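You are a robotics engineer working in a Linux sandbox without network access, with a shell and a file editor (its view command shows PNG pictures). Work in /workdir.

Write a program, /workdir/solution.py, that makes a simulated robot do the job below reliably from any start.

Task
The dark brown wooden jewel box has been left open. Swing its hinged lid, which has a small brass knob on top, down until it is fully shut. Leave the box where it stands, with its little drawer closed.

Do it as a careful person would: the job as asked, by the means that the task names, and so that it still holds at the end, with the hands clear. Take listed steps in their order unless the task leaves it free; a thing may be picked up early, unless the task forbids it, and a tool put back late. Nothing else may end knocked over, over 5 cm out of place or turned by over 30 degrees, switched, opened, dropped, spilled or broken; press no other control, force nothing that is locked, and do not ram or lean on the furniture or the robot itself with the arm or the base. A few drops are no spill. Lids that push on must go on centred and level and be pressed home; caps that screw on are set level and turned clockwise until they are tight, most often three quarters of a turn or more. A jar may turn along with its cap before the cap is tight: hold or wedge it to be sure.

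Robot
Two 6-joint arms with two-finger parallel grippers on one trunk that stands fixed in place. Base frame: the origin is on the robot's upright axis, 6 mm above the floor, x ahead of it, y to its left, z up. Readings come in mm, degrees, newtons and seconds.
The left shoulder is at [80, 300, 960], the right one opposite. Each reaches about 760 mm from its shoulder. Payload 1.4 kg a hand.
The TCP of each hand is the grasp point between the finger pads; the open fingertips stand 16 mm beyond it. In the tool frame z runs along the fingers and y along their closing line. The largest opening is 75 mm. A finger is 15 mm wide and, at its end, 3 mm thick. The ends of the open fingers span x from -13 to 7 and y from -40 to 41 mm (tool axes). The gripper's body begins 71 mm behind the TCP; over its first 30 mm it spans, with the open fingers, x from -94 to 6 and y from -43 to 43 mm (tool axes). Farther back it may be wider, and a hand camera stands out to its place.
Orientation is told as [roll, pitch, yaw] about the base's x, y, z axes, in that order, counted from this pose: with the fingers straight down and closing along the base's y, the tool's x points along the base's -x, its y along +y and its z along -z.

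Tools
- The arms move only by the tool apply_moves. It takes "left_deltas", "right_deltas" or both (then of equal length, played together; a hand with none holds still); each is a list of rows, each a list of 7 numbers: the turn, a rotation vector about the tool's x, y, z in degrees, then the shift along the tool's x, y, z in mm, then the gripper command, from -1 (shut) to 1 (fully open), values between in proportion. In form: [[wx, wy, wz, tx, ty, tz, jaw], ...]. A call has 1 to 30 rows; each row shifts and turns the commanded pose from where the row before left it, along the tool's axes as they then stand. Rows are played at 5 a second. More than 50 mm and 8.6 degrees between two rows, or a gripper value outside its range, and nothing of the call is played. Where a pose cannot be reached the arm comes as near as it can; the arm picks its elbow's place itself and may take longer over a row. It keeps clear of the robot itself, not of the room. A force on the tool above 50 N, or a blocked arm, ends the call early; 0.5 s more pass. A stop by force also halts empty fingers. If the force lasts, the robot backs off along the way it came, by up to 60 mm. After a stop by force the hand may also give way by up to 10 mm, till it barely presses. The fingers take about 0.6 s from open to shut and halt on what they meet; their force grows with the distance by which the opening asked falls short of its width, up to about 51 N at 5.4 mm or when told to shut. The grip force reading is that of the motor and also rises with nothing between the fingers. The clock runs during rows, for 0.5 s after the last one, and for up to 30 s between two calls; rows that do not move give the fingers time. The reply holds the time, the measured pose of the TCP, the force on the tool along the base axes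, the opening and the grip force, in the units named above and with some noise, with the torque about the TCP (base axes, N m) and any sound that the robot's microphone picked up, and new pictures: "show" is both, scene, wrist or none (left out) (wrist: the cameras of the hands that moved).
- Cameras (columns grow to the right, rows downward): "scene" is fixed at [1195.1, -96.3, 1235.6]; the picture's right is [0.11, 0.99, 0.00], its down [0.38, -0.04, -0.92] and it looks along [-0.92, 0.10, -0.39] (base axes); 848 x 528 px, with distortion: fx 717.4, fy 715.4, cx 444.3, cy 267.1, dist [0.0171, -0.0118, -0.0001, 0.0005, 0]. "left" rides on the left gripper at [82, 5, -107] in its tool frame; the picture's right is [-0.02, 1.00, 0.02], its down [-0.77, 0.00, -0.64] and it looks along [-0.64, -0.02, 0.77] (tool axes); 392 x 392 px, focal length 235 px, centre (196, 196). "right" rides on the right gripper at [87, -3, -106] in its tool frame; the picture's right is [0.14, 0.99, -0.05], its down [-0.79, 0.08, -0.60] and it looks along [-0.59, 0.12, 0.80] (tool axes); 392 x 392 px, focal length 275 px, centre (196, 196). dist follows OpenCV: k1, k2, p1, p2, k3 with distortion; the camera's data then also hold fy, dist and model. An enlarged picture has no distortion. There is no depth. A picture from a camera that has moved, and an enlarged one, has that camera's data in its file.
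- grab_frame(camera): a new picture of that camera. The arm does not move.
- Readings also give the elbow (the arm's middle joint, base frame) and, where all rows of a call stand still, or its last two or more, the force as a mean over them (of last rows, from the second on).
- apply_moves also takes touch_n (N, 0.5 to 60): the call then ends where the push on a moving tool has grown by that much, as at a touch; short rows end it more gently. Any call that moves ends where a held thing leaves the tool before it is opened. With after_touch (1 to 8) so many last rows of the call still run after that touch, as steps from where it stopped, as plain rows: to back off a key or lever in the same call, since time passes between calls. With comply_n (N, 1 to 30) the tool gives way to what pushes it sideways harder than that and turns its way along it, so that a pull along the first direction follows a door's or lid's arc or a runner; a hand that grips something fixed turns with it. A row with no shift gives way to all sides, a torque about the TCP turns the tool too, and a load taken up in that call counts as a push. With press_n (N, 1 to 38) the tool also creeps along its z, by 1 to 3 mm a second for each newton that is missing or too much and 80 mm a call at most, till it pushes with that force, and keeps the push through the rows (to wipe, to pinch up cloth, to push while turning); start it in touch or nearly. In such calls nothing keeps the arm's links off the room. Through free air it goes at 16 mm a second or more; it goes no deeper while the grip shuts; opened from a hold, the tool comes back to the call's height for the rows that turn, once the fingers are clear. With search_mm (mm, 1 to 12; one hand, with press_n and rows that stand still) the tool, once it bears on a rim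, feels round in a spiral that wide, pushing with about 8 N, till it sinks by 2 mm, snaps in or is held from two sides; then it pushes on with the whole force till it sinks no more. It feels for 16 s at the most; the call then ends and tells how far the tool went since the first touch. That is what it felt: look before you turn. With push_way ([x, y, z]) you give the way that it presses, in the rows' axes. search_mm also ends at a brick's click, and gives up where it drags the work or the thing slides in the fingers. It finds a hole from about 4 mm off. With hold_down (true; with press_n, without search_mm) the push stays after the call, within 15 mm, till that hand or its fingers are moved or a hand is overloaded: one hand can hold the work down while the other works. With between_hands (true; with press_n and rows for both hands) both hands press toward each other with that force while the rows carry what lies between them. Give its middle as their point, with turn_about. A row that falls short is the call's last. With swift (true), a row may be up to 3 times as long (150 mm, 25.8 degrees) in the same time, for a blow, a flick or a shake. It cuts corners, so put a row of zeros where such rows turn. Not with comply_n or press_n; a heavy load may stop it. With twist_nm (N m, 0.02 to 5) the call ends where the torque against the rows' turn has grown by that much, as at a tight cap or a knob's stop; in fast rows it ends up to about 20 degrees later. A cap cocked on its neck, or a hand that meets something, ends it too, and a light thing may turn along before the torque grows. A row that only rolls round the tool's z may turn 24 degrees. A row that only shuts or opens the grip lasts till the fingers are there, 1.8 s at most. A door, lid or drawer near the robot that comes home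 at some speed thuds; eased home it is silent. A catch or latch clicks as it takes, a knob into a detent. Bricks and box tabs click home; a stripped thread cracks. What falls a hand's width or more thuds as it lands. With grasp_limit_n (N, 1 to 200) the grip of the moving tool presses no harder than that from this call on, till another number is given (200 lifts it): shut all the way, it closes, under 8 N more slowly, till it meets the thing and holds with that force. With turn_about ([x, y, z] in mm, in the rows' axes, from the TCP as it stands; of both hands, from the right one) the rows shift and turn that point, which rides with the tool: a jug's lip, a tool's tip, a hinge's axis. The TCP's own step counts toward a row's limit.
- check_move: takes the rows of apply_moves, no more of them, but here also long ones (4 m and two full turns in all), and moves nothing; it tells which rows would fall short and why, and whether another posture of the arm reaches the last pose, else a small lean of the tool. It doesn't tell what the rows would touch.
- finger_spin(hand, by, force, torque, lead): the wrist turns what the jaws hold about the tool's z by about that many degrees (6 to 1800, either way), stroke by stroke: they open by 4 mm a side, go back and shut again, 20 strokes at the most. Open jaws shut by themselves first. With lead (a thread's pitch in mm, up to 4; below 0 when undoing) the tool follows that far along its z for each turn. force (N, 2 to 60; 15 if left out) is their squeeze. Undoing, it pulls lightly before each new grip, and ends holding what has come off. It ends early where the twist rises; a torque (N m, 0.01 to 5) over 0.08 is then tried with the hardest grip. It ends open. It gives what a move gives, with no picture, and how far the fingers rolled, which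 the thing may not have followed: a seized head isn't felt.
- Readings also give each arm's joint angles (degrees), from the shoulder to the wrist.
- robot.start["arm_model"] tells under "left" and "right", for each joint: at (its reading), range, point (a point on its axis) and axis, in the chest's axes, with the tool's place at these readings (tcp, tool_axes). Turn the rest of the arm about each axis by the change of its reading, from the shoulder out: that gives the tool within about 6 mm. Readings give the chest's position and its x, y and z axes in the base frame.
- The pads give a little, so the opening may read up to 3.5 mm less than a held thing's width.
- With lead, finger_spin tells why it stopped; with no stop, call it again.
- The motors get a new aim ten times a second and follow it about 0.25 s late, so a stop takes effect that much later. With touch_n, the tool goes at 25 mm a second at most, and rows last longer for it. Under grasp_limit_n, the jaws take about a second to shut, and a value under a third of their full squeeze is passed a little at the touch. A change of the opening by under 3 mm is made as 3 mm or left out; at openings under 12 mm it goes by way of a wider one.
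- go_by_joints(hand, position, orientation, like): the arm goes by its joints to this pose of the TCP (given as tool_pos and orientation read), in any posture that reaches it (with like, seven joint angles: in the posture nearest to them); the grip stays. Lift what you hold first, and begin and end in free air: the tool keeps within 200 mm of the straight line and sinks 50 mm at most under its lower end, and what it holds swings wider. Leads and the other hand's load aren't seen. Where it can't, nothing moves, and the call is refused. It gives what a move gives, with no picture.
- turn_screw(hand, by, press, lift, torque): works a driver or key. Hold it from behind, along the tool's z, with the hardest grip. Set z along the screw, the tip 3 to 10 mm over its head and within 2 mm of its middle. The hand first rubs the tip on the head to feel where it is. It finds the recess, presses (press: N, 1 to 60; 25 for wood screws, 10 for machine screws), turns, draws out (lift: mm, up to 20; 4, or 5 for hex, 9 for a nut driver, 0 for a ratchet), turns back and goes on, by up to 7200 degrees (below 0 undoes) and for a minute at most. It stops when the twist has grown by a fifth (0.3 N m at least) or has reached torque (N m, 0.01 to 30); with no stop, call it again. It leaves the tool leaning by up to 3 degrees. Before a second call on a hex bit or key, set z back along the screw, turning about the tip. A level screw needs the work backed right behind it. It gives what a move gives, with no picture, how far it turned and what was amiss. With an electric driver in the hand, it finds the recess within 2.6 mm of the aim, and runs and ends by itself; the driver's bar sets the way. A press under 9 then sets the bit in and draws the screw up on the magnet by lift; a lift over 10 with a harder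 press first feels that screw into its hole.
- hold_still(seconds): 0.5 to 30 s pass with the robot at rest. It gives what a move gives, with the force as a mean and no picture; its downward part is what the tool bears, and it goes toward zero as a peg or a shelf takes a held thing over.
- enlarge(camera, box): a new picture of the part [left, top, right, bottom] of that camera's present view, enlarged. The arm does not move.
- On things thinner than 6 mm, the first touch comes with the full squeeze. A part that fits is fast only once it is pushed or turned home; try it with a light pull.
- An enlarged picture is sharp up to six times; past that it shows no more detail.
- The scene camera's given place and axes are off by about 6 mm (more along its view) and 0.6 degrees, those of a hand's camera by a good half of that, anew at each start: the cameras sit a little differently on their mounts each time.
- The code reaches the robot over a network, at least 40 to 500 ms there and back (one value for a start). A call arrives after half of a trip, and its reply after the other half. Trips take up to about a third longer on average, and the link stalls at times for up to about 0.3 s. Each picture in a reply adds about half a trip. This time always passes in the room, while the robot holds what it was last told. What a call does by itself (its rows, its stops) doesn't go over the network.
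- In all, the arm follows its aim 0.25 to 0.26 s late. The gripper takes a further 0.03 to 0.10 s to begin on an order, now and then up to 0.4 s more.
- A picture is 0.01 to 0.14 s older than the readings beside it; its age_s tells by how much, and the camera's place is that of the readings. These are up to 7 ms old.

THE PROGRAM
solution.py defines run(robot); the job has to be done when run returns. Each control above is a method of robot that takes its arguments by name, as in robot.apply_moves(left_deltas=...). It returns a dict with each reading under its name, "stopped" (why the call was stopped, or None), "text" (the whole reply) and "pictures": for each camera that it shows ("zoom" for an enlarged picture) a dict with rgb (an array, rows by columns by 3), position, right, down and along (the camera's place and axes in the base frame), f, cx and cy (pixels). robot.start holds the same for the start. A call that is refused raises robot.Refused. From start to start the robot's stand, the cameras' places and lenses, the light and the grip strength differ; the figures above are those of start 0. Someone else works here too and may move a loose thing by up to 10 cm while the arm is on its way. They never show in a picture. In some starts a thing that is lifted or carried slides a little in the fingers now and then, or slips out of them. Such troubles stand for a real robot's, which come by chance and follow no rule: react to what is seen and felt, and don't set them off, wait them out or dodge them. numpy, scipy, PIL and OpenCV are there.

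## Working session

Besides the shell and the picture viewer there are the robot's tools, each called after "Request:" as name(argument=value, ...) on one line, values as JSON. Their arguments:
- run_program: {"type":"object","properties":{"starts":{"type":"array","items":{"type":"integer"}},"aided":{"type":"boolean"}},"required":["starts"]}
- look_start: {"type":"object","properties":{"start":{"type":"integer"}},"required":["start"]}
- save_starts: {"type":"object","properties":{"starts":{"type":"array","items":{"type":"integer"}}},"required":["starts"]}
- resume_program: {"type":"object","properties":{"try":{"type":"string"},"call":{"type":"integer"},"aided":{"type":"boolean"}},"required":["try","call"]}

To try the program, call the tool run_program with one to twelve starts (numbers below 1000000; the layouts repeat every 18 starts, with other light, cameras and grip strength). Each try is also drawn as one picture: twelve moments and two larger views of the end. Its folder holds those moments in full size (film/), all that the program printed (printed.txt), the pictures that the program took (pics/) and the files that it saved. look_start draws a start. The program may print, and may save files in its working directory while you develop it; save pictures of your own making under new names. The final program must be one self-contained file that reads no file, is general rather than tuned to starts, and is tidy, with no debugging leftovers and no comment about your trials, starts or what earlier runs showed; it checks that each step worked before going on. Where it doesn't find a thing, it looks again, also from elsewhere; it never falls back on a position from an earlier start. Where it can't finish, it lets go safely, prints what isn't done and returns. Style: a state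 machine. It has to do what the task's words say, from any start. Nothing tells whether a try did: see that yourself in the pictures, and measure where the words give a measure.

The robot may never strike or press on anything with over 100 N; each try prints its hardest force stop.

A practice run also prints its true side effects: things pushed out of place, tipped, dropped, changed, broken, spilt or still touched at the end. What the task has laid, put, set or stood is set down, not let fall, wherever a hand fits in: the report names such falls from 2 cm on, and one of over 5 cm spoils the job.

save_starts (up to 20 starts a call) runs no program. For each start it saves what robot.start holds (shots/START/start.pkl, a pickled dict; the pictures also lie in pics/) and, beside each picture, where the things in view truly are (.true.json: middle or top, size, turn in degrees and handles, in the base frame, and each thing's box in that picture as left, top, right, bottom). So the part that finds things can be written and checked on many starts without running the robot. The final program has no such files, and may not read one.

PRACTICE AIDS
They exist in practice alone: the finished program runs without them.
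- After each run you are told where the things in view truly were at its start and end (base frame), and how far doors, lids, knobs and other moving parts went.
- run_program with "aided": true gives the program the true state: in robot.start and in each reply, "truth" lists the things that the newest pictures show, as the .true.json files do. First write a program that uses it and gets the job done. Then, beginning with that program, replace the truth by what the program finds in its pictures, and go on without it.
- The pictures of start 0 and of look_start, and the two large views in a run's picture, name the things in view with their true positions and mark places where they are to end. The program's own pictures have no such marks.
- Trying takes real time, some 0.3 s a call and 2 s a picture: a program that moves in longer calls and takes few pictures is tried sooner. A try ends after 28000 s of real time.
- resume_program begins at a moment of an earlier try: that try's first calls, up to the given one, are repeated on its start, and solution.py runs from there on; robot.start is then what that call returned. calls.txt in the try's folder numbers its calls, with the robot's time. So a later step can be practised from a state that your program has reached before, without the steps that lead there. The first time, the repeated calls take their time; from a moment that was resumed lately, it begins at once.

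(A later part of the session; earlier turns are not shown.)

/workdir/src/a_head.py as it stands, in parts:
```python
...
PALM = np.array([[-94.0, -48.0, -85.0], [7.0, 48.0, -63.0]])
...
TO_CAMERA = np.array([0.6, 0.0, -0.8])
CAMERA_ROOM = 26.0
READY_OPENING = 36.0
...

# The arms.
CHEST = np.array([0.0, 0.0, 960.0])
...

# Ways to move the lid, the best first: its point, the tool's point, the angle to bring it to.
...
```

```bash
cd /workdir && sed -n 330,870p solution.py
```

```text
def overlap(view, box, patch):
    """How well the box's wood and a patch coincide, from 0 to 1."""
    left, top, width, height = cv2.boundingRect(patch)
    extremes = np.vstack([view.project(box.corners()), [[left, top], [left + width, top + height]]])
    extremes = np.clip(extremes, 0, np.array(patch.shape[::-1]) - 1)
    ticks = np.linspace(extremes.min(axis=0), extremes.max(axis=0), 32).astype(int)
    columns, rows = (grid.ravel() for grid in np.meshgrid(*ticks.T))
    wood = box.shows_wood(view.camera[:3, 3], view.point_at(np.c_[columns, rows], 500.0))
    seen, clear = patch[rows, columns] > 0, view.clear[rows, columns] > 0
    return np.sum(wood & seen) / max(1, np.sum(wood & clear | seen))


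def guesses_on_patch(view, patch):
    """The poses of the box that cover a patch best."""
    left, top, width, height = cv2.boundingRect(patch)
    bounds = np.array([left, top, left + width, top + height])
    whole = np.r_[bounds[:2] > 8, bounds[2:] < np.array(patch.shape[::-1]) - 8]
    if whole.sum() < 3:
        return []
    rough = view.point_at([(bounds[:2] + bounds[2:]) / 2], view.focal[0] * 180 / width)[0]
    scored = []
    for yaw, angle in itertools.product(range(-180, 180, 12), (0, 40, 70, 90)):
        shape, place = Box(0, 0, 0, yaw, angle).corners(), rough
        for _ in range(3):
            pixels = view.project(shape + place + np.eye(4, 3)[:, None])
            spans = np.hstack([pixels.min(axis=1), pixels.max(axis=1)])[:, whole]
            place = place + np.linalg.pinv(spans[:3] - spans[3]).T @ (bounds[whole] - spans[3])
        if np.linalg.norm(place - CHEST) < SEARCH_RADIUS:
            box = Box(*place, yaw, angle)
            scored.append((overlap(view, box, patch), box))
    return [box for score, box in sorted(scored, reverse=True)[:10] if score > 0.5]


def find_box(view):
    """The box in a view, or None."""
    best, best_score = None, 0.5
    for patch in wood_patches(view):
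        for guess in guesses_on_patch(view, patch):
            fit = fit_box(view, guess, (20, 14, 10, 7, 5, 3))
            box = Box(*fit.values)
            score = fit.share * overlap(view, box, patch) * min(1, fit.count / 200)
            if -5 < box.angle < 110 and score > best_score:
                best, best_score = box, score
        if best_score > 0.75:
            break
    return best and settle_box(view, best)


def fit_mount(view, mount, opening):
    """Correct a hand camera's place on the tool by where it sees the fingers. None if unsure."""
    points, tangents = [], []
    for side, (a, b) in itertools.product((1, -1), FINGER_EDGES):
        line = (np.linspace(a, b, 8) + [0, opening / 2, 0]) * [1, side, 1]
        points.append(line)
        tangents.append(np.tile(side * unit(line[-1] - line[0]), (8, 1)))
    points, tangents = np.vstack(points), np.vstack(tangents)

    def pixels_of(shift, along=0.0):
        return view.project(points + along * tangents, mount @ frame(shift=shift))

    def outline(shift):
        return pixels_of, unit(pixels_of(shift, 1.0) - pixels_of(shift))[:, ::-1] * [1, -1]

    fits = [fit_outline(view, (view.darkness,), outline, np.zeros(3), np.array([3.0, 3.0, 5.0]),
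                        (12, 6, 3, 3), start) for start in itertools.product((-2, 2), (0,), (-5, 5))]
    best = max(fits, key=lambda fit: fit.count)
    return mount @ frame(shift=best.values) if best.count > 0.85 * len(points) else None


# ---------------------------------------------------------------- the arm

class Blocked(Exception):
    """A move was refused or cut short."""


class Chain:
    """The kinematics of one arm's six turning joints."""

    ELBOW, WRIST_SWING = 2, 4

    def __init__(self, start, side):
        model = start["arm_model"][side]
        used = np.linalg.norm(model["axis"], axis=1) > 0.5
        self.home, self.points, self.axes, self.limits = (
            np.array(model[key], float)[used] for key in ("at", "point", "axis", "range"))
        self.chest = frame_of_axes(start["chest axes"], start["chest position"])
        self.shoulder = carry(self.chest, self.points[0])
        self.home_tool = inverse(self.chest) @ tool_reading(start, side)
        upper, fore = unit(np.diff(self.points[1:4], axis=0))
        self.straight = self.home[self.ELBOW] - np.degrees(np.arccos(upper @ fore))
        self.limits += [2, -2]
        self.limits[self.ELBOW, 0] = self.straight + 8

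    def links(self, joints):
        link = self.chest
        for turn, point, axis in zip(joints - self.home, self.points, self.axes):
            link = link @ frame(turn * axis, point) @ frame(shift=-point)
            yield link

    def tool(self, joints):
        return list(self.links(joints))[-1] @ self.home_tool

    def solve(self, target, joints):
        """The joint angles that come nearest to a tool frame, and whether they reach it."""
        for _ in range(40):
            links = list(self.links(joints))
            tool = links[-1] @ self.home_tool
            miss = difference(tool, target) * [2, 2, 2, 1, 1, 1]
            if np.linalg.norm(miss) < 0.02:
                break
            rates = []
            for link, point, axis in zip(inverse(tool) @ links, self.points, self.axes):
                axis = link[:3, :3] @ axis
                rates.append(np.r_[2 * axis, np.radians(np.cross(carry(link, point), axis))])
            rates = np.array(rates)
            pull = rates @ miss
            rates[np.clip(joints + 1e-3 * np.sign(pull), *self.limits.T) == joints] = 0
            step = np.linalg.solve(rates @ rates.T + 0.01 * np.eye(6), rates @ miss)
            joints = np.clip(joints + step / max(1, np.abs(step).max() / 15), *self.limits.T)
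        return joints, np.linalg.norm(miss) < 0.5

    def at_ease(self, target):
        """Whether a tool frame is reached with the elbow bent and the wrist not swung far aside."""
        joints, reached = self.solve(target, self.home)
        swing = joints[self.WRIST_SWING] - self.limits[self.WRIST_SWING].mean()
        return reached and joints[self.ELBOW] > self.straight + 20 and abs(swing) < 40


def tool_reading(reply, side):
    turn = (Rotation.from_euler("xyz", reply[f"{side}_orientation"], degrees=True)
            * Rotation.from_euler("y", 180, degrees=True))
    return frame(turn.as_rotvec(degrees=True), reply[f"{side}_tool_pos"])


def corrected(tool, error):
    """A tool frame turned about its origin and shifted, both in base axes."""
    result = frame(error[:3]) @ tool
    result[:3, 3] = tool[:3, 3] + error[3:]
    return result


def rows_needed(step, turn_a_row, shift_a_row):
    return int(max(np.linalg.norm(step[:3]) / turn_a_row, np.linalg.norm(step[3:]) / shift_a_row)) + 1


class Arm:
    """One arm. It makes up for its joints' friction and for what its readings are off by."""

    def __init__(self, robot, side):
        self.robot, self.side = robot, side
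        self.chain = Chain(robot.start, side)
        self.joints = self.ordered = self.chain.home
        self.lag = {1: USUAL_LAG.copy(), -1: -USUAL_LAG}
        self.error = np.zeros(6)
        self.jaw = 1.0
        self.take_readings(robot.start)
        self.mount = inverse(self.reading) @ View(robot.start["pictures"][side]).camera
        self.calibrated = False

    def take_readings(self, reply):
        self.reading = tool_reading(reply, self.side)
        self.joints = self.chain.solve(self.reading, self.ordered)[0]
        self.opening = reply[f"{self.side}_opening"]

    @property
    def tool(self):
        """Where the tool truly is, as far as is known."""
        return corrected(self.reading, self.error)

    def at_ease(self, target):
        return self.chain.at_ease(corrected(target, -self.error))

    def play(self, rows, **options):
        try:
            reply = self.robot.apply_moves(**{f"{self.side}_deltas": rows}, **options)
        except self.robot.Refused as refusal:
            raise Blocked(str(refusal)) from refusal
        self.take_readings(reply)
        if reply["stopped"]:
            self.ordered = self.joints
            raise Blocked(reply["stopped"])

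    def set_opening(self, opening, **options):
        self.jaw = 2 * opening / FULL_OPENING - 1
        self.play([[0.0] * 6 + [self.jaw]] * 3, **options)

    def joints_for(self, target, near):
        return self.chain.solve(corrected(target, -self.error), near)[0]

    def order(self, postures):
        """Order these joint angles, one set a row, with more rows where a step is long."""
        path = []
        for a, b in zip([self.ordered, *postures], postures):
            count = rows_needed(difference(self.chain.tool(a), self.chain.tool(b)), 6.5, 42)
            path.extend(np.linspace(a, b, count + 1)[1:])
        for first in range(0, len(path), 29):
            batch = path[first:first + 29]
            tools = [self.chain.tool(joints) for joints in (self.ordered, *batch, batch[-1])]
            self.play([[*difference(a, b).tolist(), self.jaw] for a, b in zip(tools, tools[1:])])
            self.ordered = batch[-1]

    def follow(self, targets):
        """Pass through true tool frames, one a row, ordering each joint ahead by its lag.
        Tells which way each joint went last."""
        wanted, lead = self.joints, self.ordered - self.joints
        anchor, way, postures = self.joints, np.zeros(6), []
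        for target in targets:
            wanted = self.joints_for(target, wanted)
            moved = np.abs(wanted - anchor) > 0.15
            way, anchor = np.where(moved, np.sign(wanted - anchor), way), np.where(moved, wanted, anchor)
            lead = np.select([way > 0, way < 0], [self.lag[1], self.lag[-1]], lead)
            postures.append(wanted + lead)
        self.order(postures)
        return way

    def go(self, target, stride=25.0):
        """Go straight through free air to a true tool frame, and learn the joints' lag from it."""
        before, start, step = self.joints, self.tool, difference(self.tool, target)
        shares = np.sin(np.linspace(0, np.pi / 2, rows_needed(step, 3.5, stride) + 2)[1:]) ** 2
        way = self.follow([start @ frame(share * step[:3], share * step[3:]) for share in shares])
        for sign, lag in self.lag.items():
            telling = (way == sign) & (sign * (self.joints - before) > 0.5)
            lag += 0.4 * telling * (np.clip(self.ordered - self.joints, -3, 3) - lag)

    def nudge(self, target):
        """Work off a small miss. Only part of the lag is made up at once, so as not to overshoot."""
        for _ in range(5):
            if np.linalg.norm(difference(self.tool, target)[3:]) < 2.0:
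                break
            miss = self.joints_for(target, self.joints) - self.joints
            lead = self.ordered - self.joints
            lead = np.select([miss > 0.15, miss < -0.15], [np.maximum(lead, 0.5 * self.lag[1]),
                                                           np.minimum(lead, 0.5 * self.lag[-1])], lead)
            self.order([self.joints + 0.8 * miss + lead])

    def rise_to(self, height):
        if self.tool[2, 3] < height - 10:
            self.go(frame(shift=(0, 0, height - self.tool[2, 3])) @ self.tool)

    def park(self, inward=0.0):
        """Hold the hand up before its shoulder, looking ahead or turned inward by so much."""
        turn = -np.sign(self.chain.shoulder[1]) * inward
        self.rise_to(self.chain.shoulder[2] + 40)
        self.go(frame((0, 0, turn), self.chain.shoulder) @ frame((0, 140, 0), (300, 0, 110)))

    def hide_in(self, view, camera):
        """Mask the hand in a view whose camera has the given frame in the tool's."""
        view.hide(corners(PALM), camera)
        for side in (1, -1):
            view.hide((FINGER_HULL + [0, self.opening / 2, 0]) * [1, side, 1], camera)

    def look(self):
        """A new view from the hand's camera, which is calibrated on the way if it isn't yet."""
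        view = View(self.robot.grab_frame(camera=self.side)["pictures"][self.side])
        if not self.calibrated and self.opening > 0.9 * FULL_OPENING:
            mount = fit_mount(view, self.mount, self.opening)
            if mount is not None:
                self.mount, self.calibrated = mount, True
        view.camera = self.tool @ self.mount
        self.hide_in(view, self.mount)
        return view

    def sight(self, boxes, spread, sweep=0):
        """Fit the readings' error (six values) and the lid's angle to a new view, for the one of
        these boxes that suits it best. spread is how far the hand's turn, its place and the lid's
        angle may be off; sweep widens the search to cameras that are turned that much."""
        view, fits = self.look(), []
        for box, *turn in itertools.product(boxes, {-sweep, 0, sweep}, {-sweep, 0, sweep}):
            def scene_of(values, box=box):
                return box.at(values[6]), corrected(self.reading, values[:6]) @ self.mount

            guess = np.r_[self.error, box.angle]
            start = guess + np.r_[view.camera[:3, :2] @ turn, 0, 0, 0, 0]
            fits.append(fit_outline(view, view.wood_traits, box_outline(view, scene_of), guess,
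                                    np.repeat(spread, [3, 3, 1]), (24, 16, 10, 6, 3, 3), start))
        return max(fits, key=lambda fit: fit.merit)


# ---------------------------------------------------------------- planning

class Hold(namedtuple("Hold", "spot pad last_angle bearing shut_dive open_dive open_angle")):
    """How the hand rides on the lid: the point pad of the tool stays at the lid's point spot.

    The fingers point along bearing in the lid's plane and slope towards it by a dive that goes
    from open_dive to shut_dive, so a held knob only turns about the jaws' closing line.
    """

    def tool(self, box, steeper=0.0, back=0.0, off=0.0):
        """The tool's frame; back is a step along the camera's line of sight, off one off the lid."""
        dive = np.interp(box.angle, [0, max(1, self.open_angle)], [self.shut_dive, self.open_dive])
        return (box.lid @ frame((0, 0, self.bearing), self.spot + [0, 0, off])
                @ frame((0, 90 + dive + steeper, 0)) @ frame(shift=back * TO_CAMERA - self.pad))


def bearing_of(arm, box, spot):
    """The way from the arm's shoulder to a spot on the shut lid, against the way the box faces."""
    outward = spot - carry(inverse(box.hinge), arm.chain.shoulder)
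    return np.degrees(np.arctan2(outward[1], outward[0]))


def workable(arm, box, hold):
    """Whether the arm reaches a hold with its camera clear of the box and of the table."""
    tool = hold.tool(box)
    camera = (inverse(box.hinge) @ tool @ arm.mount)[:3, 3]
    room = min(np.linalg.norm(camera - np.clip(camera, BODY[0], LID[1])), camera[2] - BODY[0, 2] - 10)
    return room > CAMERA_ROOM and arm.at_ease(tool)


def plan_hold(arm, box, spot, pad, last_angle):
    """The steepest hold that the arm can keep from the lid's present angle to the last, or None."""
    hold = Hold(spot, pad, last_angle, bearing_of(arm, box, spot), 0, 0, box.angle)
    for name, dives, angle in (("open_dive", range(90, 15, -5), box.angle),
                               ("shut_dive", (35, 30, 25, 21, 18, 15, 12, 9), last_angle)):
        choices = (hold._replace(**{name: dive}) for dive in dives)
        hold = next((choice for choice in choices if workable(arm, box.at(angle), choice)), None)
        if hold is None:
            break
    return hold


def best_plan(arms, box, ways):
    """The arm and the hold for the first of the ways that is within reach, or two Nones."""
    for way in ways:
        plans = [(arm, hold) for arm in arms if (hold := plan_hold(arm, box, *way))]
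        if plans:
            return max(plans, key=lambda plan: (plan[1].shut_dive, plan[1].open_dive))
    return None, None


def lookout(arm, box):
    """A tool frame well clear of the box from which the hand's camera sees all of it."""
    middle = LID.mean(axis=0)
    return Hold(middle, IN_PLAIN_VIEW, 0, bearing_of(arm, box, middle), 50, 50, 0).tool(box.at(0))


# ---------------------------------------------------------------- the job

class State(Enum):
    FIND = auto()
    SEARCH = auto()
    PLAN = auto()
    APPROACH = auto()
    AIM = auto()
    PINCH = auto()
    SWING = auto()
    PUSH = auto()
    WITHDRAW = auto()
    CHECK = auto()
    END = auto()


class Job:
    """One method for each state; it returns the state that follows."""

    def __init__(self, robot):
        self.robot = robot
        self.arms = [Arm(robot, side) for side in ("left", "right")]
        self.arm = self.box = self.hold = None
        self.attempts = 0

    @property
    def ways(self):
        return WAYS if self.attempts <= PINCH_ATTEMPTS else WAYS[1:]

    def scene(self):
        return View(self.robot.grab_frame(camera="scene")["pictures"]["scene"])

    def scene_without_hands(self):
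        view = self.scene()
        for arm in self.arms:
            arm.hide_in(view, inverse(arm.tool) @ view.camera)
        return view

    def discover(self, view):
        """The box in a view, or None. It was left open, so at first a shut one is a mistake."""
        box = find_box(view)
        return box if box and (self.attempts or box.angle > 2 * SHUT_ANGLE) else None

    def relocate(self, expected):
        """The box as the scene camera now sees it, or as expected if that camera doesn't."""
        return track_box(self.scene_without_hands(), expected) or find_box(self.scene()) or expected

    def sight(self, spread, sweep=0):
        """Learn from the hand's camera where the hand is against the box. False if it can't."""
        fit = self.arm.sight([self.box], spread, sweep)
        if fit.sound:
            self.arm.error, self.box = fit.values[:6], self.box.at(fit.values[6])
        return fit.sound

    def knob_in_hand(self):
        return carry(inverse(self.arm.tool), self.box.knob)

    def holds_knob(self):
        return 0.55 * KNOB_WIDTH < self.arm.opening < 1.3 * KNOB_WIDTH

    @staticmethod
    def give_up(reason):
        print(f"Not done: {reason}.")
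        return State.END

    def find(self):
        self.box = self.discover(self.scene())
        return State.PLAN if self.box else State.SEARCH

    def search(self):
        """Take the hands out of the scene camera's way and look round with their own cameras."""
        for inward, arm in itertools.product((30, 0, 55, -30), self.arms):
            arm.park(inward)
            self.box = self.discover(self.scene()) or self.discover(arm.look())
            if inward:
                arm.park()
            if self.box:
                return State.PLAN
        return self.give_up("the jewel box can't be found, so its lid is not known to be shut")

    def plan(self):
        if self.box.angle < SHUT_ANGLE:
            print("The lid is shut.")
            return State.END
        if self.attempts == ATTEMPTS:
            return self.give_up(f"the lid is still open by {self.box.angle:.0f} degrees")
        self.attempts += 1
        arm, self.hold = best_plan(self.arms, self.box, self.ways)
        if arm is None:
            return self.give_up("the lid is still open, as it is out of reach")
        if self.arm not in (None, arm):
            self.arm.park()
        self.arm = arm
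        return State.APPROACH

    def approach(self):
        """Bring the hand near, and see that the box is still there and truly within reach."""
        arm, planned = self.arm, self.box
        arm.look()
        arm.rise_to(planned.z + 140)
        arm.go(self.hold.tool(planned, steeper=20, back=80, off=50))
        self.box = self.relocate(planned)
        if np.abs(self.box.corners() - planned.corners()).max() > 15:
            return State.PLAN
        if not self.sight((4, 15, 1), sweep=5):
            return State.WITHDRAW
        self.hold = best_plan([arm], self.box, self.ways)[1]
        if self.hold is None:
            return State.PLAN
        if self.hold.spot is KNOB:
            return State.AIM
        other_hand_can_pinch = best_plan(self.arms, self.box, self.ways)[1].spot is KNOB
        return State.PLAN if other_hand_can_pinch else State.PUSH

    def aim(self):
        """Set the open fingers round the knob, looking again after each step."""
        self.arm.set_opening(READY_OPENING)
        for off, stride, spread in ((40, 20, (2, 5, 0.5)), (14, 5, (0.5, 3, 0.5)), (2, 3, (0.5, 3, 0.5))):
            self.arm.go(self.hold.tool(self.box, off=off), stride)
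            if not self.sight(spread):
                return State.WITHDRAW
        self.arm.nudge(self.hold.tool(self.box))
        in_place = self.sight((0.5, 1, 1)) and np.linalg.norm(self.knob_in_hand() - PAD) < 6
        return State.PINCH if in_place else State.WITHDRAW

    def pinch(self):
        self.hold = self.hold._replace(pad=self.knob_in_hand() * [1, 0, 1])
        self.arm.set_opening(0, grasp_limit_n=PINCH_FORCE)
        if self.arm.opening > KNOB_WIDTH:
            self.arm.set_opening(0)
        return State.SWING if self.holds_knob() else State.WITHDRAW

    def swing(self):
        """Ease the lid down, slowly at the end. Where the scene camera sees the knob tells where
        the fingers truly are, which keeps them on the arc that leaves the box in its place."""
        arm, seen = self.arm, self.box
        angles = [self.box.angle]
        while angles[-1] > -2 * self.attempts:
            angles.append(angles[-1] - np.clip(0.08 * angles[-1], 0.2, 1.5))
        for stretch in np.array_split(angles, len(angles) // 9 + 1):
            held = carry(arm.tool, self.hold.pad)
            if now := track_box(self.scene_without_hands(), seen.turned_to(held)):
                arm.error[3:] += np.clip(now.knob - held, -2.5, 2.5)
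                seen = now
            arm.follow([self.hold.tool(self.box.at(angle)) for angle in stretch])
            self.box = self.box.at(max(0, stretch[-1]))
            if not self.holds_knob():
                break
        return State.WITHDRAW

    def push(self):
        """Where the knob can't be had, lead the lid down with the shut fingertips."""
        self.arm.set_opening(0)
        self.arm.go(self.hold.tool(self.box, off=25), 15)
        if self.sight((2, 5, 0.5)):
            angles = np.arange(self.box.angle + 18, self.hold.last_angle, -1.5)
            self.arm.follow([self.hold.tool(self.box.at(angle)) for angle in angles])
            self.box = self.box.at(self.hold.last_angle)
        return State.WITHDRAW

    def withdraw(self):
        """Let go, lift the fingers straight off the lid and stand back."""
        arm = self.arm
        arm.set_opening(READY_OPENING)
        if arm.opening < 0.8 * READY_OPENING:
            arm.set_opening(FULL_OPENING)
        if arm.opening < 1.5 * KNOB_WIDTH:
            return self.give_up("the fingers don't open, so the hand is not clear of the box")
        arm.go(frame(shift=45 * self.box.lid[:3, 2]) @ arm.tool, 8)
        arm.go(lookout(arm, self.box))
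        return State.CHECK

    def check(self):
        """See that the lid is shut and that the box stands where it stood. A shut box's outline
        nearly fits an open one's body, so it has to do better than those with the lid raised."""
        choices = [self.box.at(angle) for angle in range(0, 100, 15)]
        view = self.scene_without_hands()
        fits = [fit_box(view, box, (16, 10, 6, 3, 2.5), (6, 6, 0.3, 3, 8)) for box in choices]
        best = max(*fits, self.arm.sight(choices, (3, 10, 8)), key=lambda fit: fit.merit)
        self.box = self.box.at(best.values[-1])
        if not best.sound or self.box.angle < -2 * SHUT_ANGLE:
            return State.FIND
        if self.box.angle >= SHUT_ANGLE:
            return State.PLAN
        print("The lid is shut.")
        shift = np.linalg.norm((self.relocate(self.box).corners() - self.box.corners()).mean(axis=0))
        return self.give_up(f"the box has moved by {shift:.0f} mm") if shift > 40 else State.END


def run(robot):
    job, state = Job(robot), State.FIND
    while state is not State.END:
        try:
            state = getattr(job, state.name.lower())()
        except Blocked as reason:
            if state in (State.SEARCH, State.PLAN, State.WITHDRAW):
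                state = job.give_up(f"an arm is blocked ({reason}), and the lid is not known to be shut")
            else:
                state = State.WITHDRAW
```

```bash
cd /workdir && cat my/build.sh && python - <<'EOF'
p='src/a_head.py'
s=open(p).read()
old="""PAD = np.array([0.0, 0.0, 8.0])
FINGERTIP = np.array([6.0, 0.0, 15.0])
IN_PLAIN_VIEW = np.array([-55.0, 0.0, 220.0])
TO_CAMERA = np.array([0.6, 0.0, -0.8])
CAMERA_ROOM = 26.0
READY_OPENING = 36.0
PINCH_FORCE = 4.0
"""
new="""PAD = np.array([0.0, 0.0, 8.0])  # where the knob is held
FINGERTIP = np.array([6.0, 0.0, 15.0])  # the corner that pushes
IN_PLAIN_VIEW = np.array([-55.0, 0.0, 220.0])  # where the camera sees past the fingers
TO_CAMERA = np.array([0.6, 0.0, -0.8])
CAMERA_ROOM = 26.0
READY_OPENING = 36.0
PINCH_FORCE = 4.0  # newtons: light enough for the knob to turn between the pads
"""
assert old in s
s=s.replace(old,new)
old="""SEARCH_RADIUS = 1100.0
USUAL_LAG = np.array([0.22, 0.85, 0.55, 0.45, 0.35, 0.25])
"""
new="""SEARCH_RADIUS = 1100.0  # about the chest
USUAL_LAG = np.array([0.22, 0.85, 0.55, 0.45, 0.35, 0.25])  # how far friction holds each joint back
"""
assert old in s
s=s.replace(old,new)
open(p,'w').write(s)
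EOF
sh my/build.sh && sed -n 24,50p solution.py && python -c "import solution" && grep -c "z_dev\|open(" solution.py
```

```text
#!/bin/sh
cd /workdir
if [ "$1" = dev ]; then cat src/[a-f]_*.py src/z_dev.py $2 > solution.py; else cat src/[a-f]_*.py > solution.py; fi
python3 -c "import runpy; runpy.run_path('solution.py')"
SHUT_ANGLE = 2.5

# The hand in its tool frame; a finger's y counts outward from its pad.
FULL_OPENING = 75.0
FINGER_EDGES = [([7, 3.1, 5], [7, 6.3, -13]), ([7, 7.3, -16], [7, 18.6, -43]),
                ([-41.2, 0, -37], [-18.6, 0, -1]), ([-18.6, 0, -1], [-8.3, 0, 11])]
FINGER_HULL = np.array([[7, 0, 10], [7, 3, 10], [-4, 0, 16], [-4, 3, 16], [7, 0, -72], [7, 26, -56],
                        [7, 26, -72], [-19, 0, -1], [-92, 26, -50], [-92, 6, -72]], float)
PALM = np.array([[-94.0, -48.0, -85.0], [7.0, 48.0, -63.0]])
PAD = np.array([0.0, 0.0, 8.0])  # where the knob is held
FINGERTIP = np.array([6.0, 0.0, 15.0])  # the corner that pushes
IN_PLAIN_VIEW = np.array([-55.0, 0.0, 220.0])  # where the camera sees past the fingers
TO_CAMERA = np.array([0.6, 0.0, -0.8])
CAMERA_ROOM = 26.0
READY_OPENING = 36.0
PINCH_FORCE = 4.0  # newtons: light enough for the knob to turn between the pads

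# The arms.
CHEST = np.array([0.0, 0.0, 960.0])
SEARCH_RADIUS = 1100.0  # about the chest
USUAL_LAG = np.array([0.22, 0.85, 0.55, 0.45, 0.35, 0.25])  # how far friction holds each joint back

# Ways to move the lid, the best first: its point, the tool's point, the angle to bring it to.
WAYS = [(KNOB, PAD, 0.0), (PUSH_SPOT, FINGERTIP, 0.0), (PUSH_SPOT, FINGERTIP, 45.0)]
PINCH_ATTEMPTS, ATTEMPTS = 3, 5


0
```

Request:
run_program(starts=[108,109,110,111,112,113], aided=false)

```text
start 108: the program ran to its end; ended at 70 s after 44 calls; force stops 0; side effects: none; picture: runs/017_start108/film.png
truly, at the start (base frame, mm): lid of the jewel box middle [679.0, 62.0, 886.0], turned to 80.0 degrees (shut 0.0, open 100.0); large pearl bead middle [418.0, 388.0, 754.0], turned 69.0 degrees; large pearl bead middle [401.0, 399.0, 754.0], turned 32.0 degrees; large pearl bead middle [413.0, 399.0, 754.0], turned 143.0 degrees; pearl dish middle [413.0, 404.0, 757.0], turned -42.0 degrees; large pearl bead middle [396.0, 409.0, 754.0], turned 69.0 degrees; large pearl bead middle [407.0, 409.0, 754.0], turned -69.0 degrees; large pearl bead middle [419.0, 409.0, 754.0], turned -106.0 degrees; large pearl bead middle [431.0, 407.0, 754.0], turned -143.0 degrees; large pearl bead middle [402.0, 419.0, 754.0], turned -5.0 degrees; large pearl bead middle [413.0, 419.0, 754.0], turned 32.0 degrees; large pearl bead middle [426.0, 418.0, 754.0], turned -5.0 degrees; large pearl bead middle [408.0, 429.0, 754.0], turned 106.0 degrees; large pearl bead middle [420.0, 429.0, 754.0], turned 180.0 degrees; tare key of the scale middle [334.0, 498.0, 763.0], slid to -0.0 (shut 0.0, open 2.0); faceted bead middle [627.0, 314.0, 750.0], turned -2.0 degrees
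truly, at the end (base frame, mm): lid of the jewel box middle [718.0, 28.0, 836.0], turned to -0.0 degrees (shut 0.0, open 100.0); large pearl bead middle [418.0, 388.0, 754.0], turned 69.0 degrees; large pearl bead middle [401.0, 399.0, 754.0], turned 32.0 degrees; large pearl bead middle [413.0, 399.0, 754.0], turned 143.0 degrees; pearl dish middle [413.0, 404.0, 757.0], turned -42.0 degrees; large pearl bead middle [396.0, 409.0, 754.0], turned 69.0 degrees; large pearl bead middle [407.0, 409.0, 754.0], turned -69.0 degrees; large pearl bead middle [419.0, 409.0, 754.0], turned -106.0 degrees; large pearl bead middle [431.0, 407.0, 754.0], turned -143.0 degrees; large pearl bead middle [402.0, 419.0, 754.0], turned -5.0 degrees; large pearl bead middle [413.0, 419.0, 754.0], turned 32.0 degrees; large pearl bead middle [426.0, 418.0, 754.0], turned -5.0 degrees; large pearl bead middle [408.0, 429.0, 754.0], turned 106.0 degrees; large pearl bead middle [420.0, 429.0, 754.0], turned 180.0 degrees; tare key of the scale middle [334.0, 498.0, 763.0], slid to -0.0 (shut 0.0, open 2.0); faceted bead middle [627.0, 314.0, 750.0], turned -2.0 degrees
truly, parts that move: lid of the jewel box turns from 0 (shut) to 100 (open) degrees: 80 at the start, -0 to 80 on the way, -0 at the end; tare key of the scale slides from 0 (shut) to 2 (open) mm: -0 at the start, -0 to -0 on the way, -0 at the end; drawer of the jewel box slides from 0 (shut) to 70 (open) mm: 0 at the start, 0 to 0 on the way, 0 at the end
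The lid is shut.

start 109: the program ran to its end; ended at 68 s after 46 calls; force stops 0; side effects: none; picture: runs/017_start109/film.png
truly, at the start (base frame, mm): lid of the jewel box middle [688.0, 111.0, 896.0], turned to 87.7 degrees (shut 0.0, open 100.0); large pearl bead middle [450.0, 455.0, 765.0], turned 32.0 degrees; large pearl bead middle [453.0, 467.0, 765.0], turned 106.0 degrees; large pearl bead middle [472.0, 463.0, 765.0], turned 180.0 degrees; large pearl bead middle [443.0, 474.0, 765.0], turned -5.0 degrees; pearl dish middle [456.0, 471.0, 767.0], turned -79.0 degrees; large pearl bead middle [464.0, 471.0, 765.0], turned -143.0 degrees; large pearl bead middle [454.0, 478.0, 765.0], turned -106.0 degrees; large pearl bead middle [445.0, 486.0, 765.0], turned 32.0 degrees; large pearl bead middle [475.0, 475.0, 765.0], turned -42.0 degrees; large pearl bead middle [465.0, 483.0, 765.0], turned -5.0 degrees; large pearl bead middle [456.0, 490.0, 765.0], turned -42.0 degrees; large pearl bead middle [477.0, 487.0, 765.0], turned 143.0 degrees; large pearl bead middle [467.0, 495.0, 765.0], turned 69.0 degrees; tare key of the scale middle [331.0, 527.0, 774.0], slid to -0.0 (shut 0.0, open 2.0); faceted bead middle [632.0, 355.0, 761.0], turned 0.0 degrees
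truly, at the end (base frame, mm): lid of the jewel box middle [738.0, 72.0, 846.0], turned to -0.0 degrees (shut 0.0, open 100.0); jewel box middle [738.0, 72.0, 797.0], turned 51.0 degrees; drawer of the jewel box middle [750.0, 62.0, 774.0], slid to 0.0 (shut 0.0, open 70.0); beading line middle [684.0, 290.0, 757.0]; crystal bead middle [704.0, 305.0, 759.0], turned -131.0 degrees; pearl bead middle [711.0, 301.0, 759.0], turned 82.0 degrees; faceted bead middle [632.0, 355.0, 761.0], turned 0.0 degrees; crystal bead middle [719.0, 302.0, 759.0], turned 103.0 degrees; speckled bead middle [689.0, 332.0, 761.0], turned -123.0 degrees; pearl bead middle [726.0, 305.0, 759.0], turned 121.0 degrees; speckled bead middle [701.0, 330.0, 761.0], turned -91.0 degrees; small crystal bead middle [655.0, 361.0, 758.0], turned 1.0 degrees; speckled bead middle [735.0, 309.0, 759.0], turned 95.0 degrees; oval bead middle [763.0, 280.0, 760.0], turned 47.0 degrees; pearl bead middle [662.0, 363.0, 760.0], turned -89.0 degrees; faceted bead middle [756.0, 290.0, 760.0], turned 33.0 degrees
truly, parts that move: lid of the jewel box turns from 0 (shut) to 100 (open) degrees: 87.7 at the start, -0 to 87.7 on the way, -0 at the end; tare key of the scale slides from 0 (shut) to 2 (open) mm: -0 at the start, -0 to -0 on the way, -0 at the end; drawer of the jewel box slides from 0 (shut) to 70 (open) mm: 0 at the start, 0 to 0 on the way, 0 at the end
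The lid is shut.

start 110: the program ran to its end; ended at 64 s after 41 calls; force stops 0; side effects: none; picture: runs/017_start110/film.png
truly, at the start (base frame, mm): lid of the jewel box middle [673.0, 85.0, 898.0], turned to 76.2 degrees (shut 0.0, open 100.0); large pearl bead middle [424.0, 402.0, 766.0], turned -118.0 degrees; large pearl bead middle [452.0, 394.0, 766.0], turned 41.0 degrees; large pearl bead middle [445.0, 411.0, 766.0], turned 147.0 degrees; large pearl bead middle [427.0, 420.0, 766.0], turned 73.0 degrees; pearl dish middle [444.0, 417.0, 769.0], turned -39.0 degrees; large pearl bead middle [438.0, 421.0, 766.0], turned -66.0 degrees; large pearl bead middle [450.0, 421.0, 766.0], turned -101.0 degrees; large pearl bead middle [432.0, 431.0, 766.0], turned -1.0 degrees; large pearl bead middle [444.0, 431.0, 766.0], turned 34.0 degrees; large pearl bead middle [469.0, 419.0, 766.0], turned -114.0 degrees; large pearl bead middle [456.0, 432.0, 766.0], turned -3.0 degrees; large pearl bead middle [438.0, 441.0, 766.0], turned 108.0 degrees; large pearl bead middle [452.0, 451.0, 766.0], turned 160.0 degrees; faceted bead middle [607.0, 336.0, 762.0], turned 0.0 degrees; tare key of the scale middle [307.0, 508.0, 775.0], slid to -0.0 (shut 0.0, open 2.0)
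truly, at the end (base frame, mm): lid of the jewel box middle [712.0, 54.0, 848.0], turned to -0.0 degrees (shut 0.0, open 100.0); jewel box middle [712.0, 54.0, 799.0], turned 51.0 degrees; drawer of the jewel box middle [724.0, 44.0, 775.0], slid to 0.0 (shut 0.0, open 70.0); beading line middle [658.0, 282.0, 759.0]; faceted bead middle [607.0, 336.0, 762.0], turned 0.0 degrees; speckled bead middle [665.0, 313.0, 763.0], turned -122.0 degrees; small crystal bead middle [657.0, 326.0, 760.0], turned -33.0 degrees; small crystal bead middle [631.0, 341.0, 760.0], turned 1.0 degrees; pearl bead middle [638.0, 344.0, 762.0], turned -89.0 degrees; small crystal bead middle [652.0, 336.0, 760.0], turned -33.0 degrees; oval bead middle [739.0, 261.0, 762.0], turned 48.0 degrees; faceted bead middle [732.0, 270.0, 762.0], turned 33.0 degrees; faceted bead middle [727.0, 278.0, 762.0], turned 38.0 degrees; speckled bead middle [720.0, 286.0, 761.0], turned 51.0 degrees; flower pendant middle [752.0, 242.0, 761.0], turned -39.0 degrees; small crystal bead middle [645.0, 344.0, 760.0], turned -37.0 degrees
truly, parts that move: lid of the jewel box turns from 0 (shut) to 100 (open) degrees: 76.2 at the start, -0 to 76.2 on the way, -0 at the end; tare key of the scale slides from 0 (shut) to 2 (open) mm: -0 at the start, -0 to -0 on the way, -0 at the end; drawer of the jewel box slides from 0 (shut) to 70 (open) mm: 0 at the start, 0 to 0 on the way, 0 at the end
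The lid is shut.

start 111: the program ran to its end; ended at 67 s after 41 calls; force stops 0; side effects: none; picture: runs/017_start111/film.png
truly, at the start (base frame, mm): lid of the jewel box middle [663.0, 51.0, 895.0], turned to 72.9 degrees (shut 0.0, open 100.0); large pearl bead middle [440.0, 448.0, 763.0], turned 11.0 degrees; large pearl bead middle [462.0, 448.0, 763.0], turned 159.0 degrees; large pearl bead middle [446.0, 458.0, 763.0], turned 85.0 degrees; large pearl bead middle [457.0, 458.0, 763.0], turned -164.0 degrees; pearl dish middle [450.0, 460.0, 766.0], turned -100.0 degrees; large pearl bead middle [440.0, 467.0, 763.0], turned -26.0 degrees; large pearl bead middle [468.0, 457.0, 763.0], turned -63.0 degrees; large pearl bead middle [451.0, 467.0, 763.0], turned -127.0 degrees; large pearl bead middle [462.0, 468.0, 763.0], turned -26.0 degrees; large pearl bead middle [445.0, 477.0, 763.0], turned 11.0 degrees; large pearl bead middle [473.0, 468.0, 763.0], turned 122.0 degrees; large pearl bead middle [456.0, 477.0, 763.0], turned -63.0 degrees; large pearl bead middle [468.0, 477.0, 763.0], turned 48.0 degrees; tare key of the scale middle [366.0, 528.0, 773.0], slid to -0.0 (shut 0.0, open 2.0); faceted bead middle [636.0, 312.0, 760.0], turned -9.0 degrees
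truly, at the end (base frame, mm): lid of the jewel box middle [694.0, 17.0, 845.0], turned to -0.0 degrees (shut 0.0, open 100.0); jewel box middle [694.0, 17.0, 796.0], turned 42.0 degrees; drawer of the jewel box middle [704.0, 5.0, 773.0], slid to 0.0 (shut 0.0, open 70.0); beading line middle [677.0, 250.0, 756.0]; small crystal bead middle [698.0, 246.0, 757.0], turned 49.0 degrees; crystal bead middle [699.0, 253.0, 758.0], turned 35.0 degrees; pearl bead middle [705.0, 247.0, 758.0], turned 60.0 degrees; crystal bead middle [713.0, 246.0, 758.0], turned 92.0 degrees; faceted bead middle [636.0, 312.0, 760.0], turned -9.0 degrees; speckled bead middle [689.0, 280.0, 760.0], turned -131.0 degrees; pearl bead middle [721.0, 248.0, 758.0], turned 111.0 degrees; speckled bead middle [700.0, 276.0, 760.0], turned -101.0 degrees; small crystal bead middle [683.0, 294.0, 758.0], turned -42.0 degrees; speckled bead middle [730.0, 250.0, 759.0], turned 86.0 degrees; oval bead middle [754.0, 217.0, 759.0], turned 38.0 degrees; faceted bead middle [749.0, 227.0, 759.0], turned 24.0 degrees
truly, parts that move: lid of the jewel box turns from 0 (shut) to 100 (open) degrees: 72.9 at the start, -0 to 72.9 on the way, -0 at the end; tare key of the scale slides from 0 (shut) to 2 (open) mm: -0 at the start, -0 to -0 on the way, -0 at the end; drawer of the jewel box slides from 0 (shut) to 70 (open) mm: 0 at the start, 0 to 0 on the way, 0 at the end
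The lid is shut.

start 112: the program ran to its end; ended at 63 s after 44 calls; force stops 0; side effects: none; picture: runs/017_start112/film.png
truly, at the start (base frame, mm): lid of the jewel box middle [665.0, 103.0, 884.0], turned to 88.0 degrees (shut 0.0, open 100.0); large pearl bead middle [398.0, 460.0, 753.0], turned 77.0 degrees; large pearl bead middle [424.0, 463.0, 752.0], turned 85.0 degrees; large pearl bead middle [387.0, 464.0, 752.0], turned 117.0 degrees; large pearl bead middle [407.0, 470.0, 752.0], turned -169.0 degrees; large pearl bead middle [395.0, 473.0, 752.0], turned -22.0 degrees; pearl dish middle [402.0, 474.0, 755.0], turned 5.0 degrees; large pearl bead middle [384.0, 476.0, 752.0], turned 42.0 degrees; large pearl bead middle [403.0, 482.0, 752.0], turned -58.0 degrees; large pearl bead middle [392.0, 484.0, 752.0], turned 78.0 degrees; large pearl bead middle [380.0, 487.0, 752.0], turned 151.0 degrees; large pearl bead middle [400.0, 493.0, 752.0], turned 41.0 degrees; large pearl bead middle [425.0, 497.0, 753.0], turned -23.0 degrees; large pearl bead middle [385.0, 504.0, 752.0], turned -152.0 degrees; faceted bead middle [613.0, 348.0, 749.0], turned -1.0 degrees; tare key of the scale middle [316.0, 525.0, 762.0], slid to -0.0 (shut 0.0, open 2.0)
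truly, at the end (base frame, mm): lid of the jewel box middle [711.0, 64.0, 834.0], turned to -0.0 degrees (shut 0.0, open 100.0); jewel box middle [711.0, 64.0, 785.0], turned 50.0 degrees; beading line middle [663.0, 302.0, 745.0]; small crystal bead middle [679.0, 292.0, 746.0], turned 101.0 degrees; small crystal bead middle [684.0, 293.0, 746.0], turned 58.0 degrees; crystal bead middle [684.0, 300.0, 747.0], turned 55.0 degrees; pearl bead middle [691.0, 294.0, 747.0], turned 59.0 degrees; faceted bead middle [613.0, 348.0, 749.0], turned -1.0 degrees; crystal bead middle [699.0, 294.0, 747.0], turned 103.0 degrees; speckled bead middle [670.0, 324.0, 749.0], turned -124.0 degrees; pearl bead middle [706.0, 297.0, 747.0], turned 120.0 degrees; speckled bead middle [682.0, 322.0, 749.0], turned -92.0 degrees; small crystal bead middle [663.0, 338.0, 746.0], turned -34.0 degrees; small crystal bead middle [637.0, 354.0, 746.0], turned 0.0 degrees; pearl bead middle [644.0, 356.0, 748.0], turned -90.0 degrees; small crystal bead middle [657.0, 348.0, 746.0], turned -34.0 degrees
truly, parts that move: lid of the jewel box turns from 0 (shut) to 100 (open) degrees: 88 at the start, -0 to 88 on the way, -0 at the end; tare key of the scale slides from 0 (shut) to 2 (open) mm: -0 at the start, -0 to -0 on the way, -0 at the end
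The lid is shut.

start 113: the program ran to its end; ended at 68 s after 42 calls; force stops 0; side effects: none; picture: runs/017_start113/film.png
truly, at the start (base frame, mm): lid of the jewel box middle [695.0, 36.0, 883.0], turned to 77.6 degrees (shut 0.0, open 100.0); large pearl bead middle [424.0, 387.0, 751.0], turned 62.0 degrees; large pearl bead middle [414.0, 393.0, 751.0], turned 99.0 degrees; large pearl bead middle [444.0, 386.0, 751.0], turned 99.0 degrees; large pearl bead middle [434.0, 393.0, 751.0], turned 173.0 degrees; large pearl bead middle [424.0, 399.0, 751.0], turned -39.0 degrees; large pearl bead middle [414.0, 405.0, 751.0], turned 25.0 degrees; pearl dish middle [432.0, 398.0, 753.0], turned -12.0 degrees; large pearl bead middle [435.0, 405.0, 751.0], turned -76.0 degrees; large pearl bead middle [425.0, 411.0, 751.0], turned 62.0 degrees; large pearl bead middle [414.0, 417.0, 751.0], turned 136.0 degrees; large pearl bead middle [446.0, 409.0, 751.0], turned -113.0 degrees; large pearl bead middle [435.0, 417.0, 751.0], turned 25.0 degrees; large pearl bead middle [425.0, 423.0, 751.0], turned -150.0 degrees; tare key of the scale middle [349.0, 474.0, 760.0], slid to -0.0 (shut 0.0, open 2.0); bead scale middle [353.0, 533.0, 752.0], turned -42.0 degrees
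truly, at the end (base frame, mm): lid of the jewel box middle [732.0, 3.0, 833.0], turned to -0.0 degrees (shut 0.0, open 100.0); large pearl bead middle [424.0, 387.0, 751.0], turned 62.0 degrees; large pearl bead middle [414.0, 393.0, 751.0], turned 99.0 degrees; large pearl bead middle [444.0, 386.0, 751.0], turned 99.0 degrees; large pearl bead middle [434.0, 393.0, 751.0], turned 173.0 degrees; large pearl bead middle [424.0, 399.0, 751.0], turned -39.0 degrees; large pearl bead middle [414.0, 405.0, 751.0], turned 25.0 degrees; pearl dish middle [432.0, 398.0, 753.0], turned -12.0 degrees; large pearl bead middle [435.0, 405.0, 751.0], turned -76.0 degrees; large pearl bead middle [425.0, 411.0, 751.0], turned 62.0 degrees; large pearl bead middle [414.0, 417.0, 751.0], turned 136.0 degrees; large pearl bead middle [446.0, 409.0, 751.0], turned -113.0 degrees; large pearl bead middle [435.0, 417.0, 751.0], turned 25.0 degrees; large pearl bead middle [425.0, 423.0, 751.0], turned -150.0 degrees; tare key of the scale middle [349.0, 474.0, 760.0], slid to -0.0 (shut 0.0, open 2.0); jewel box middle [731.0, 3.0, 784.0], turned 51.0 degrees
truly, parts that move: lid of the jewel box turns from 0 (shut) to 100 (open) degrees: 77.6 at the start, -0 to 77.8 on the way, -0 at the end; tare key of the scale slides from 0 (shut) to 2 (open) mm: -0 at the start, -0 to -0 on the way, -0 at the end; drawer of the jewel box slides from 0 (shut) to 70 (open) mm: 0 at the start, 0 to 0 on the way, 0 at the end
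The lid is shut.
```

View /workdir/runs/017_start112/film.png

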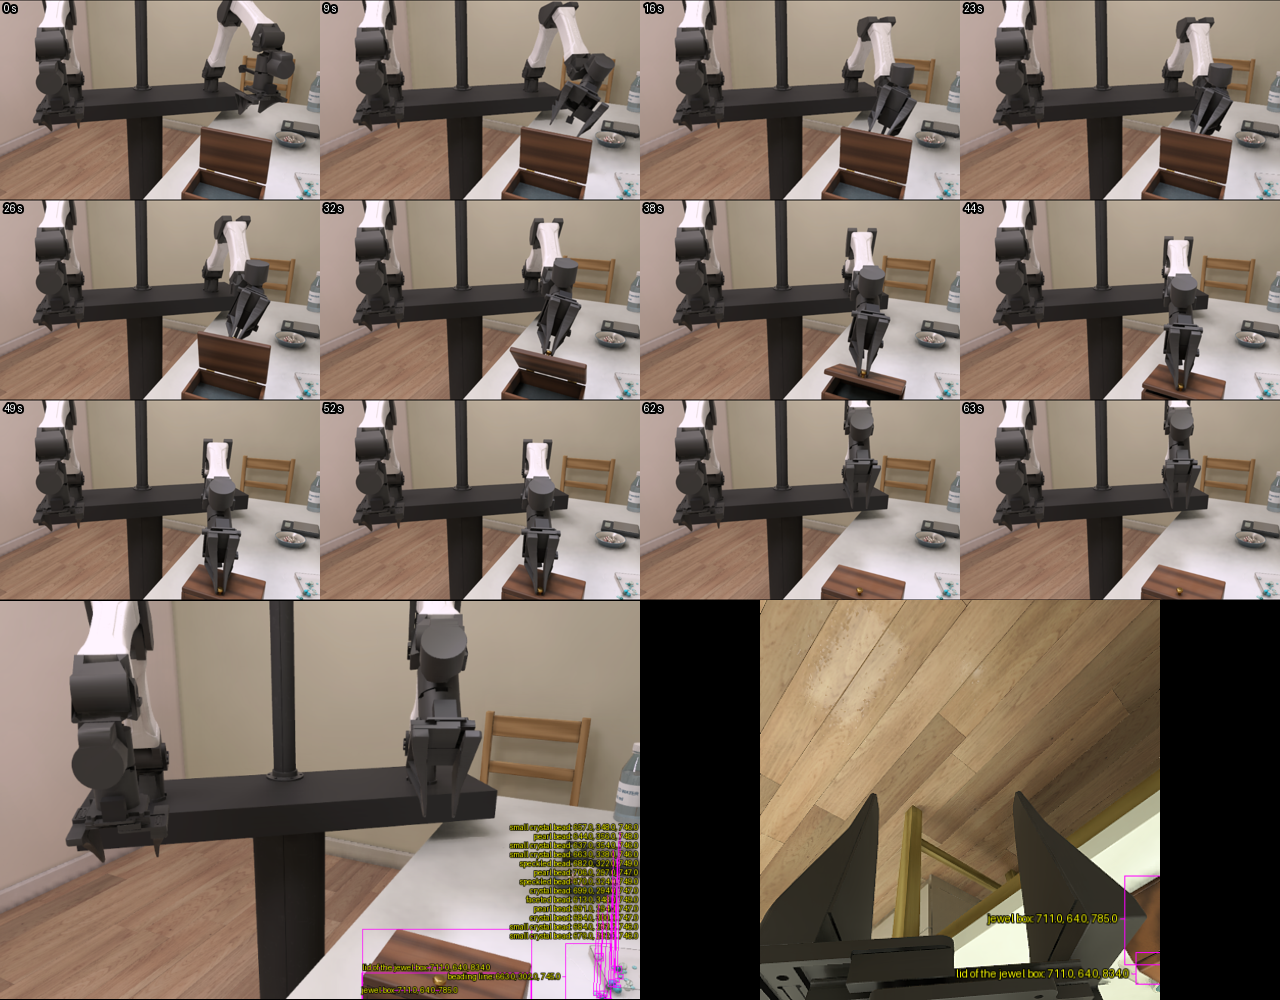

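```bash
cd /workdir && cat my/lib.py | head -60; ls runs/017_start112; cat runs/017_start112/calls.txt | cut -c1-200 | head -60
```

```text
import glob
exec(''.join(open(f).read() for f in sorted(glob.glob('/workdir/src/[a-f]_*.py'))))
import pickle,json
def load(s):
    d=pickle.load(open(f'/workdir/shots/{s}/start.pkl','rb'))
    t=[t for t in json.load(open(f'/workdir/shots/{s}/pics/000_scene.true.json'))['things'] if 'lid of the jewel' in t['name']][0]
    return d,truebox(t)
def truebox(t):
    f=np.cross([0,0,1],t['axis']);return Box(*t['pivot'],np.degrees(np.arctan2(f[1],f[0])),t['now'])
def draw(view,box,camera=None,k=1,gamma=.8):
    camera=view.camera if camera is None else camera
    im=cv2.resize((255*(np.clip(view.colour-4,0,255)/255)**gamma).astype(np.uint8),None,fx=k,fy=k,interpolation=cv2.INTER_CUBIC)[...,::-1].copy()
    p,o,l=box.outline(camera[:3,3]);px=view.project(box.place(p,l),camera);c=view.sample(view.clear,px)>.99
    for q,cc in zip(px,c): cv2.circle(im,tuple(np.clip(((q+.5)*k-.5)*16,-1e6,1e6).astype(int).tolist()),14,(0,255,0) if cc else (0,0,255),-1,cv2.LINE_AA,4)
    q=view.project(box.knob,camera);r=7*view.focal[0]/carry(inverse(camera),box.knob)[2]
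    cv2.circle(im,tuple((((q+.5)*k-.5)*16).astype(int).tolist()),int(abs(r)*k*16),(255,255,0),1,cv2.LINE_AA,4)
    return im
STARTS=sorted(int(p.split('/')[-2]) for p in glob.glob('/workdir/shots/*/start.pkl'))
np.set_printoptions(suppress=True,linewidth=200,precision=1)
calls.txt
film
film.png
pics
printed.txt
solution.py
1 0.1 s grab_frame
2 1.9 s grab_frame
3 3.6 s apply_moves
4 8.9 s apply_moves
5 9.1 s grab_frame
6 9.4 s grab_frame
7 11.5 s apply_moves
8 13.7 s apply_moves
9 13.9 s grab_frame
10 16.3 s apply_moves
11 16.4 s grab_frame
12 18.6 s apply_moves
13 18.8 s grab_frame
14 19.9 s apply_moves
15 20.1 s grab_frame
16 23.1 s apply_moves
17 23.2 s grab_frame
18 26.1 s apply_moves
19 26.2 s grab_frame
20 29.1 s apply_moves
21 29.2 s grab_frame
22 32.0 s apply_moves
23 32.2 s grab_frame
24 35.0 s apply_moves
25 35.2 s grab_frame
26 38.0 s apply_moves
27 38.1 s grab_frame
28 41.0 s apply_moves
29 41.1 s grab_frame
30 43.7 s apply_moves
31 43.9 s grab_frame
32 46.5 s apply_moves
33 46.6 s grab_frame
34 49.3 s apply_moves
35 49.4 s grab_frame
36 52.0 s apply_moves
37 52.2 s grab_frame
38 54.8 s apply_moves
39 56.2 s apply_moves
40 58.5 s apply_moves
41 61.4 s apply_moves
42 61.5 s grab_frame
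43 62.1 s grab_frame
44 62.8 s grab_frame
```

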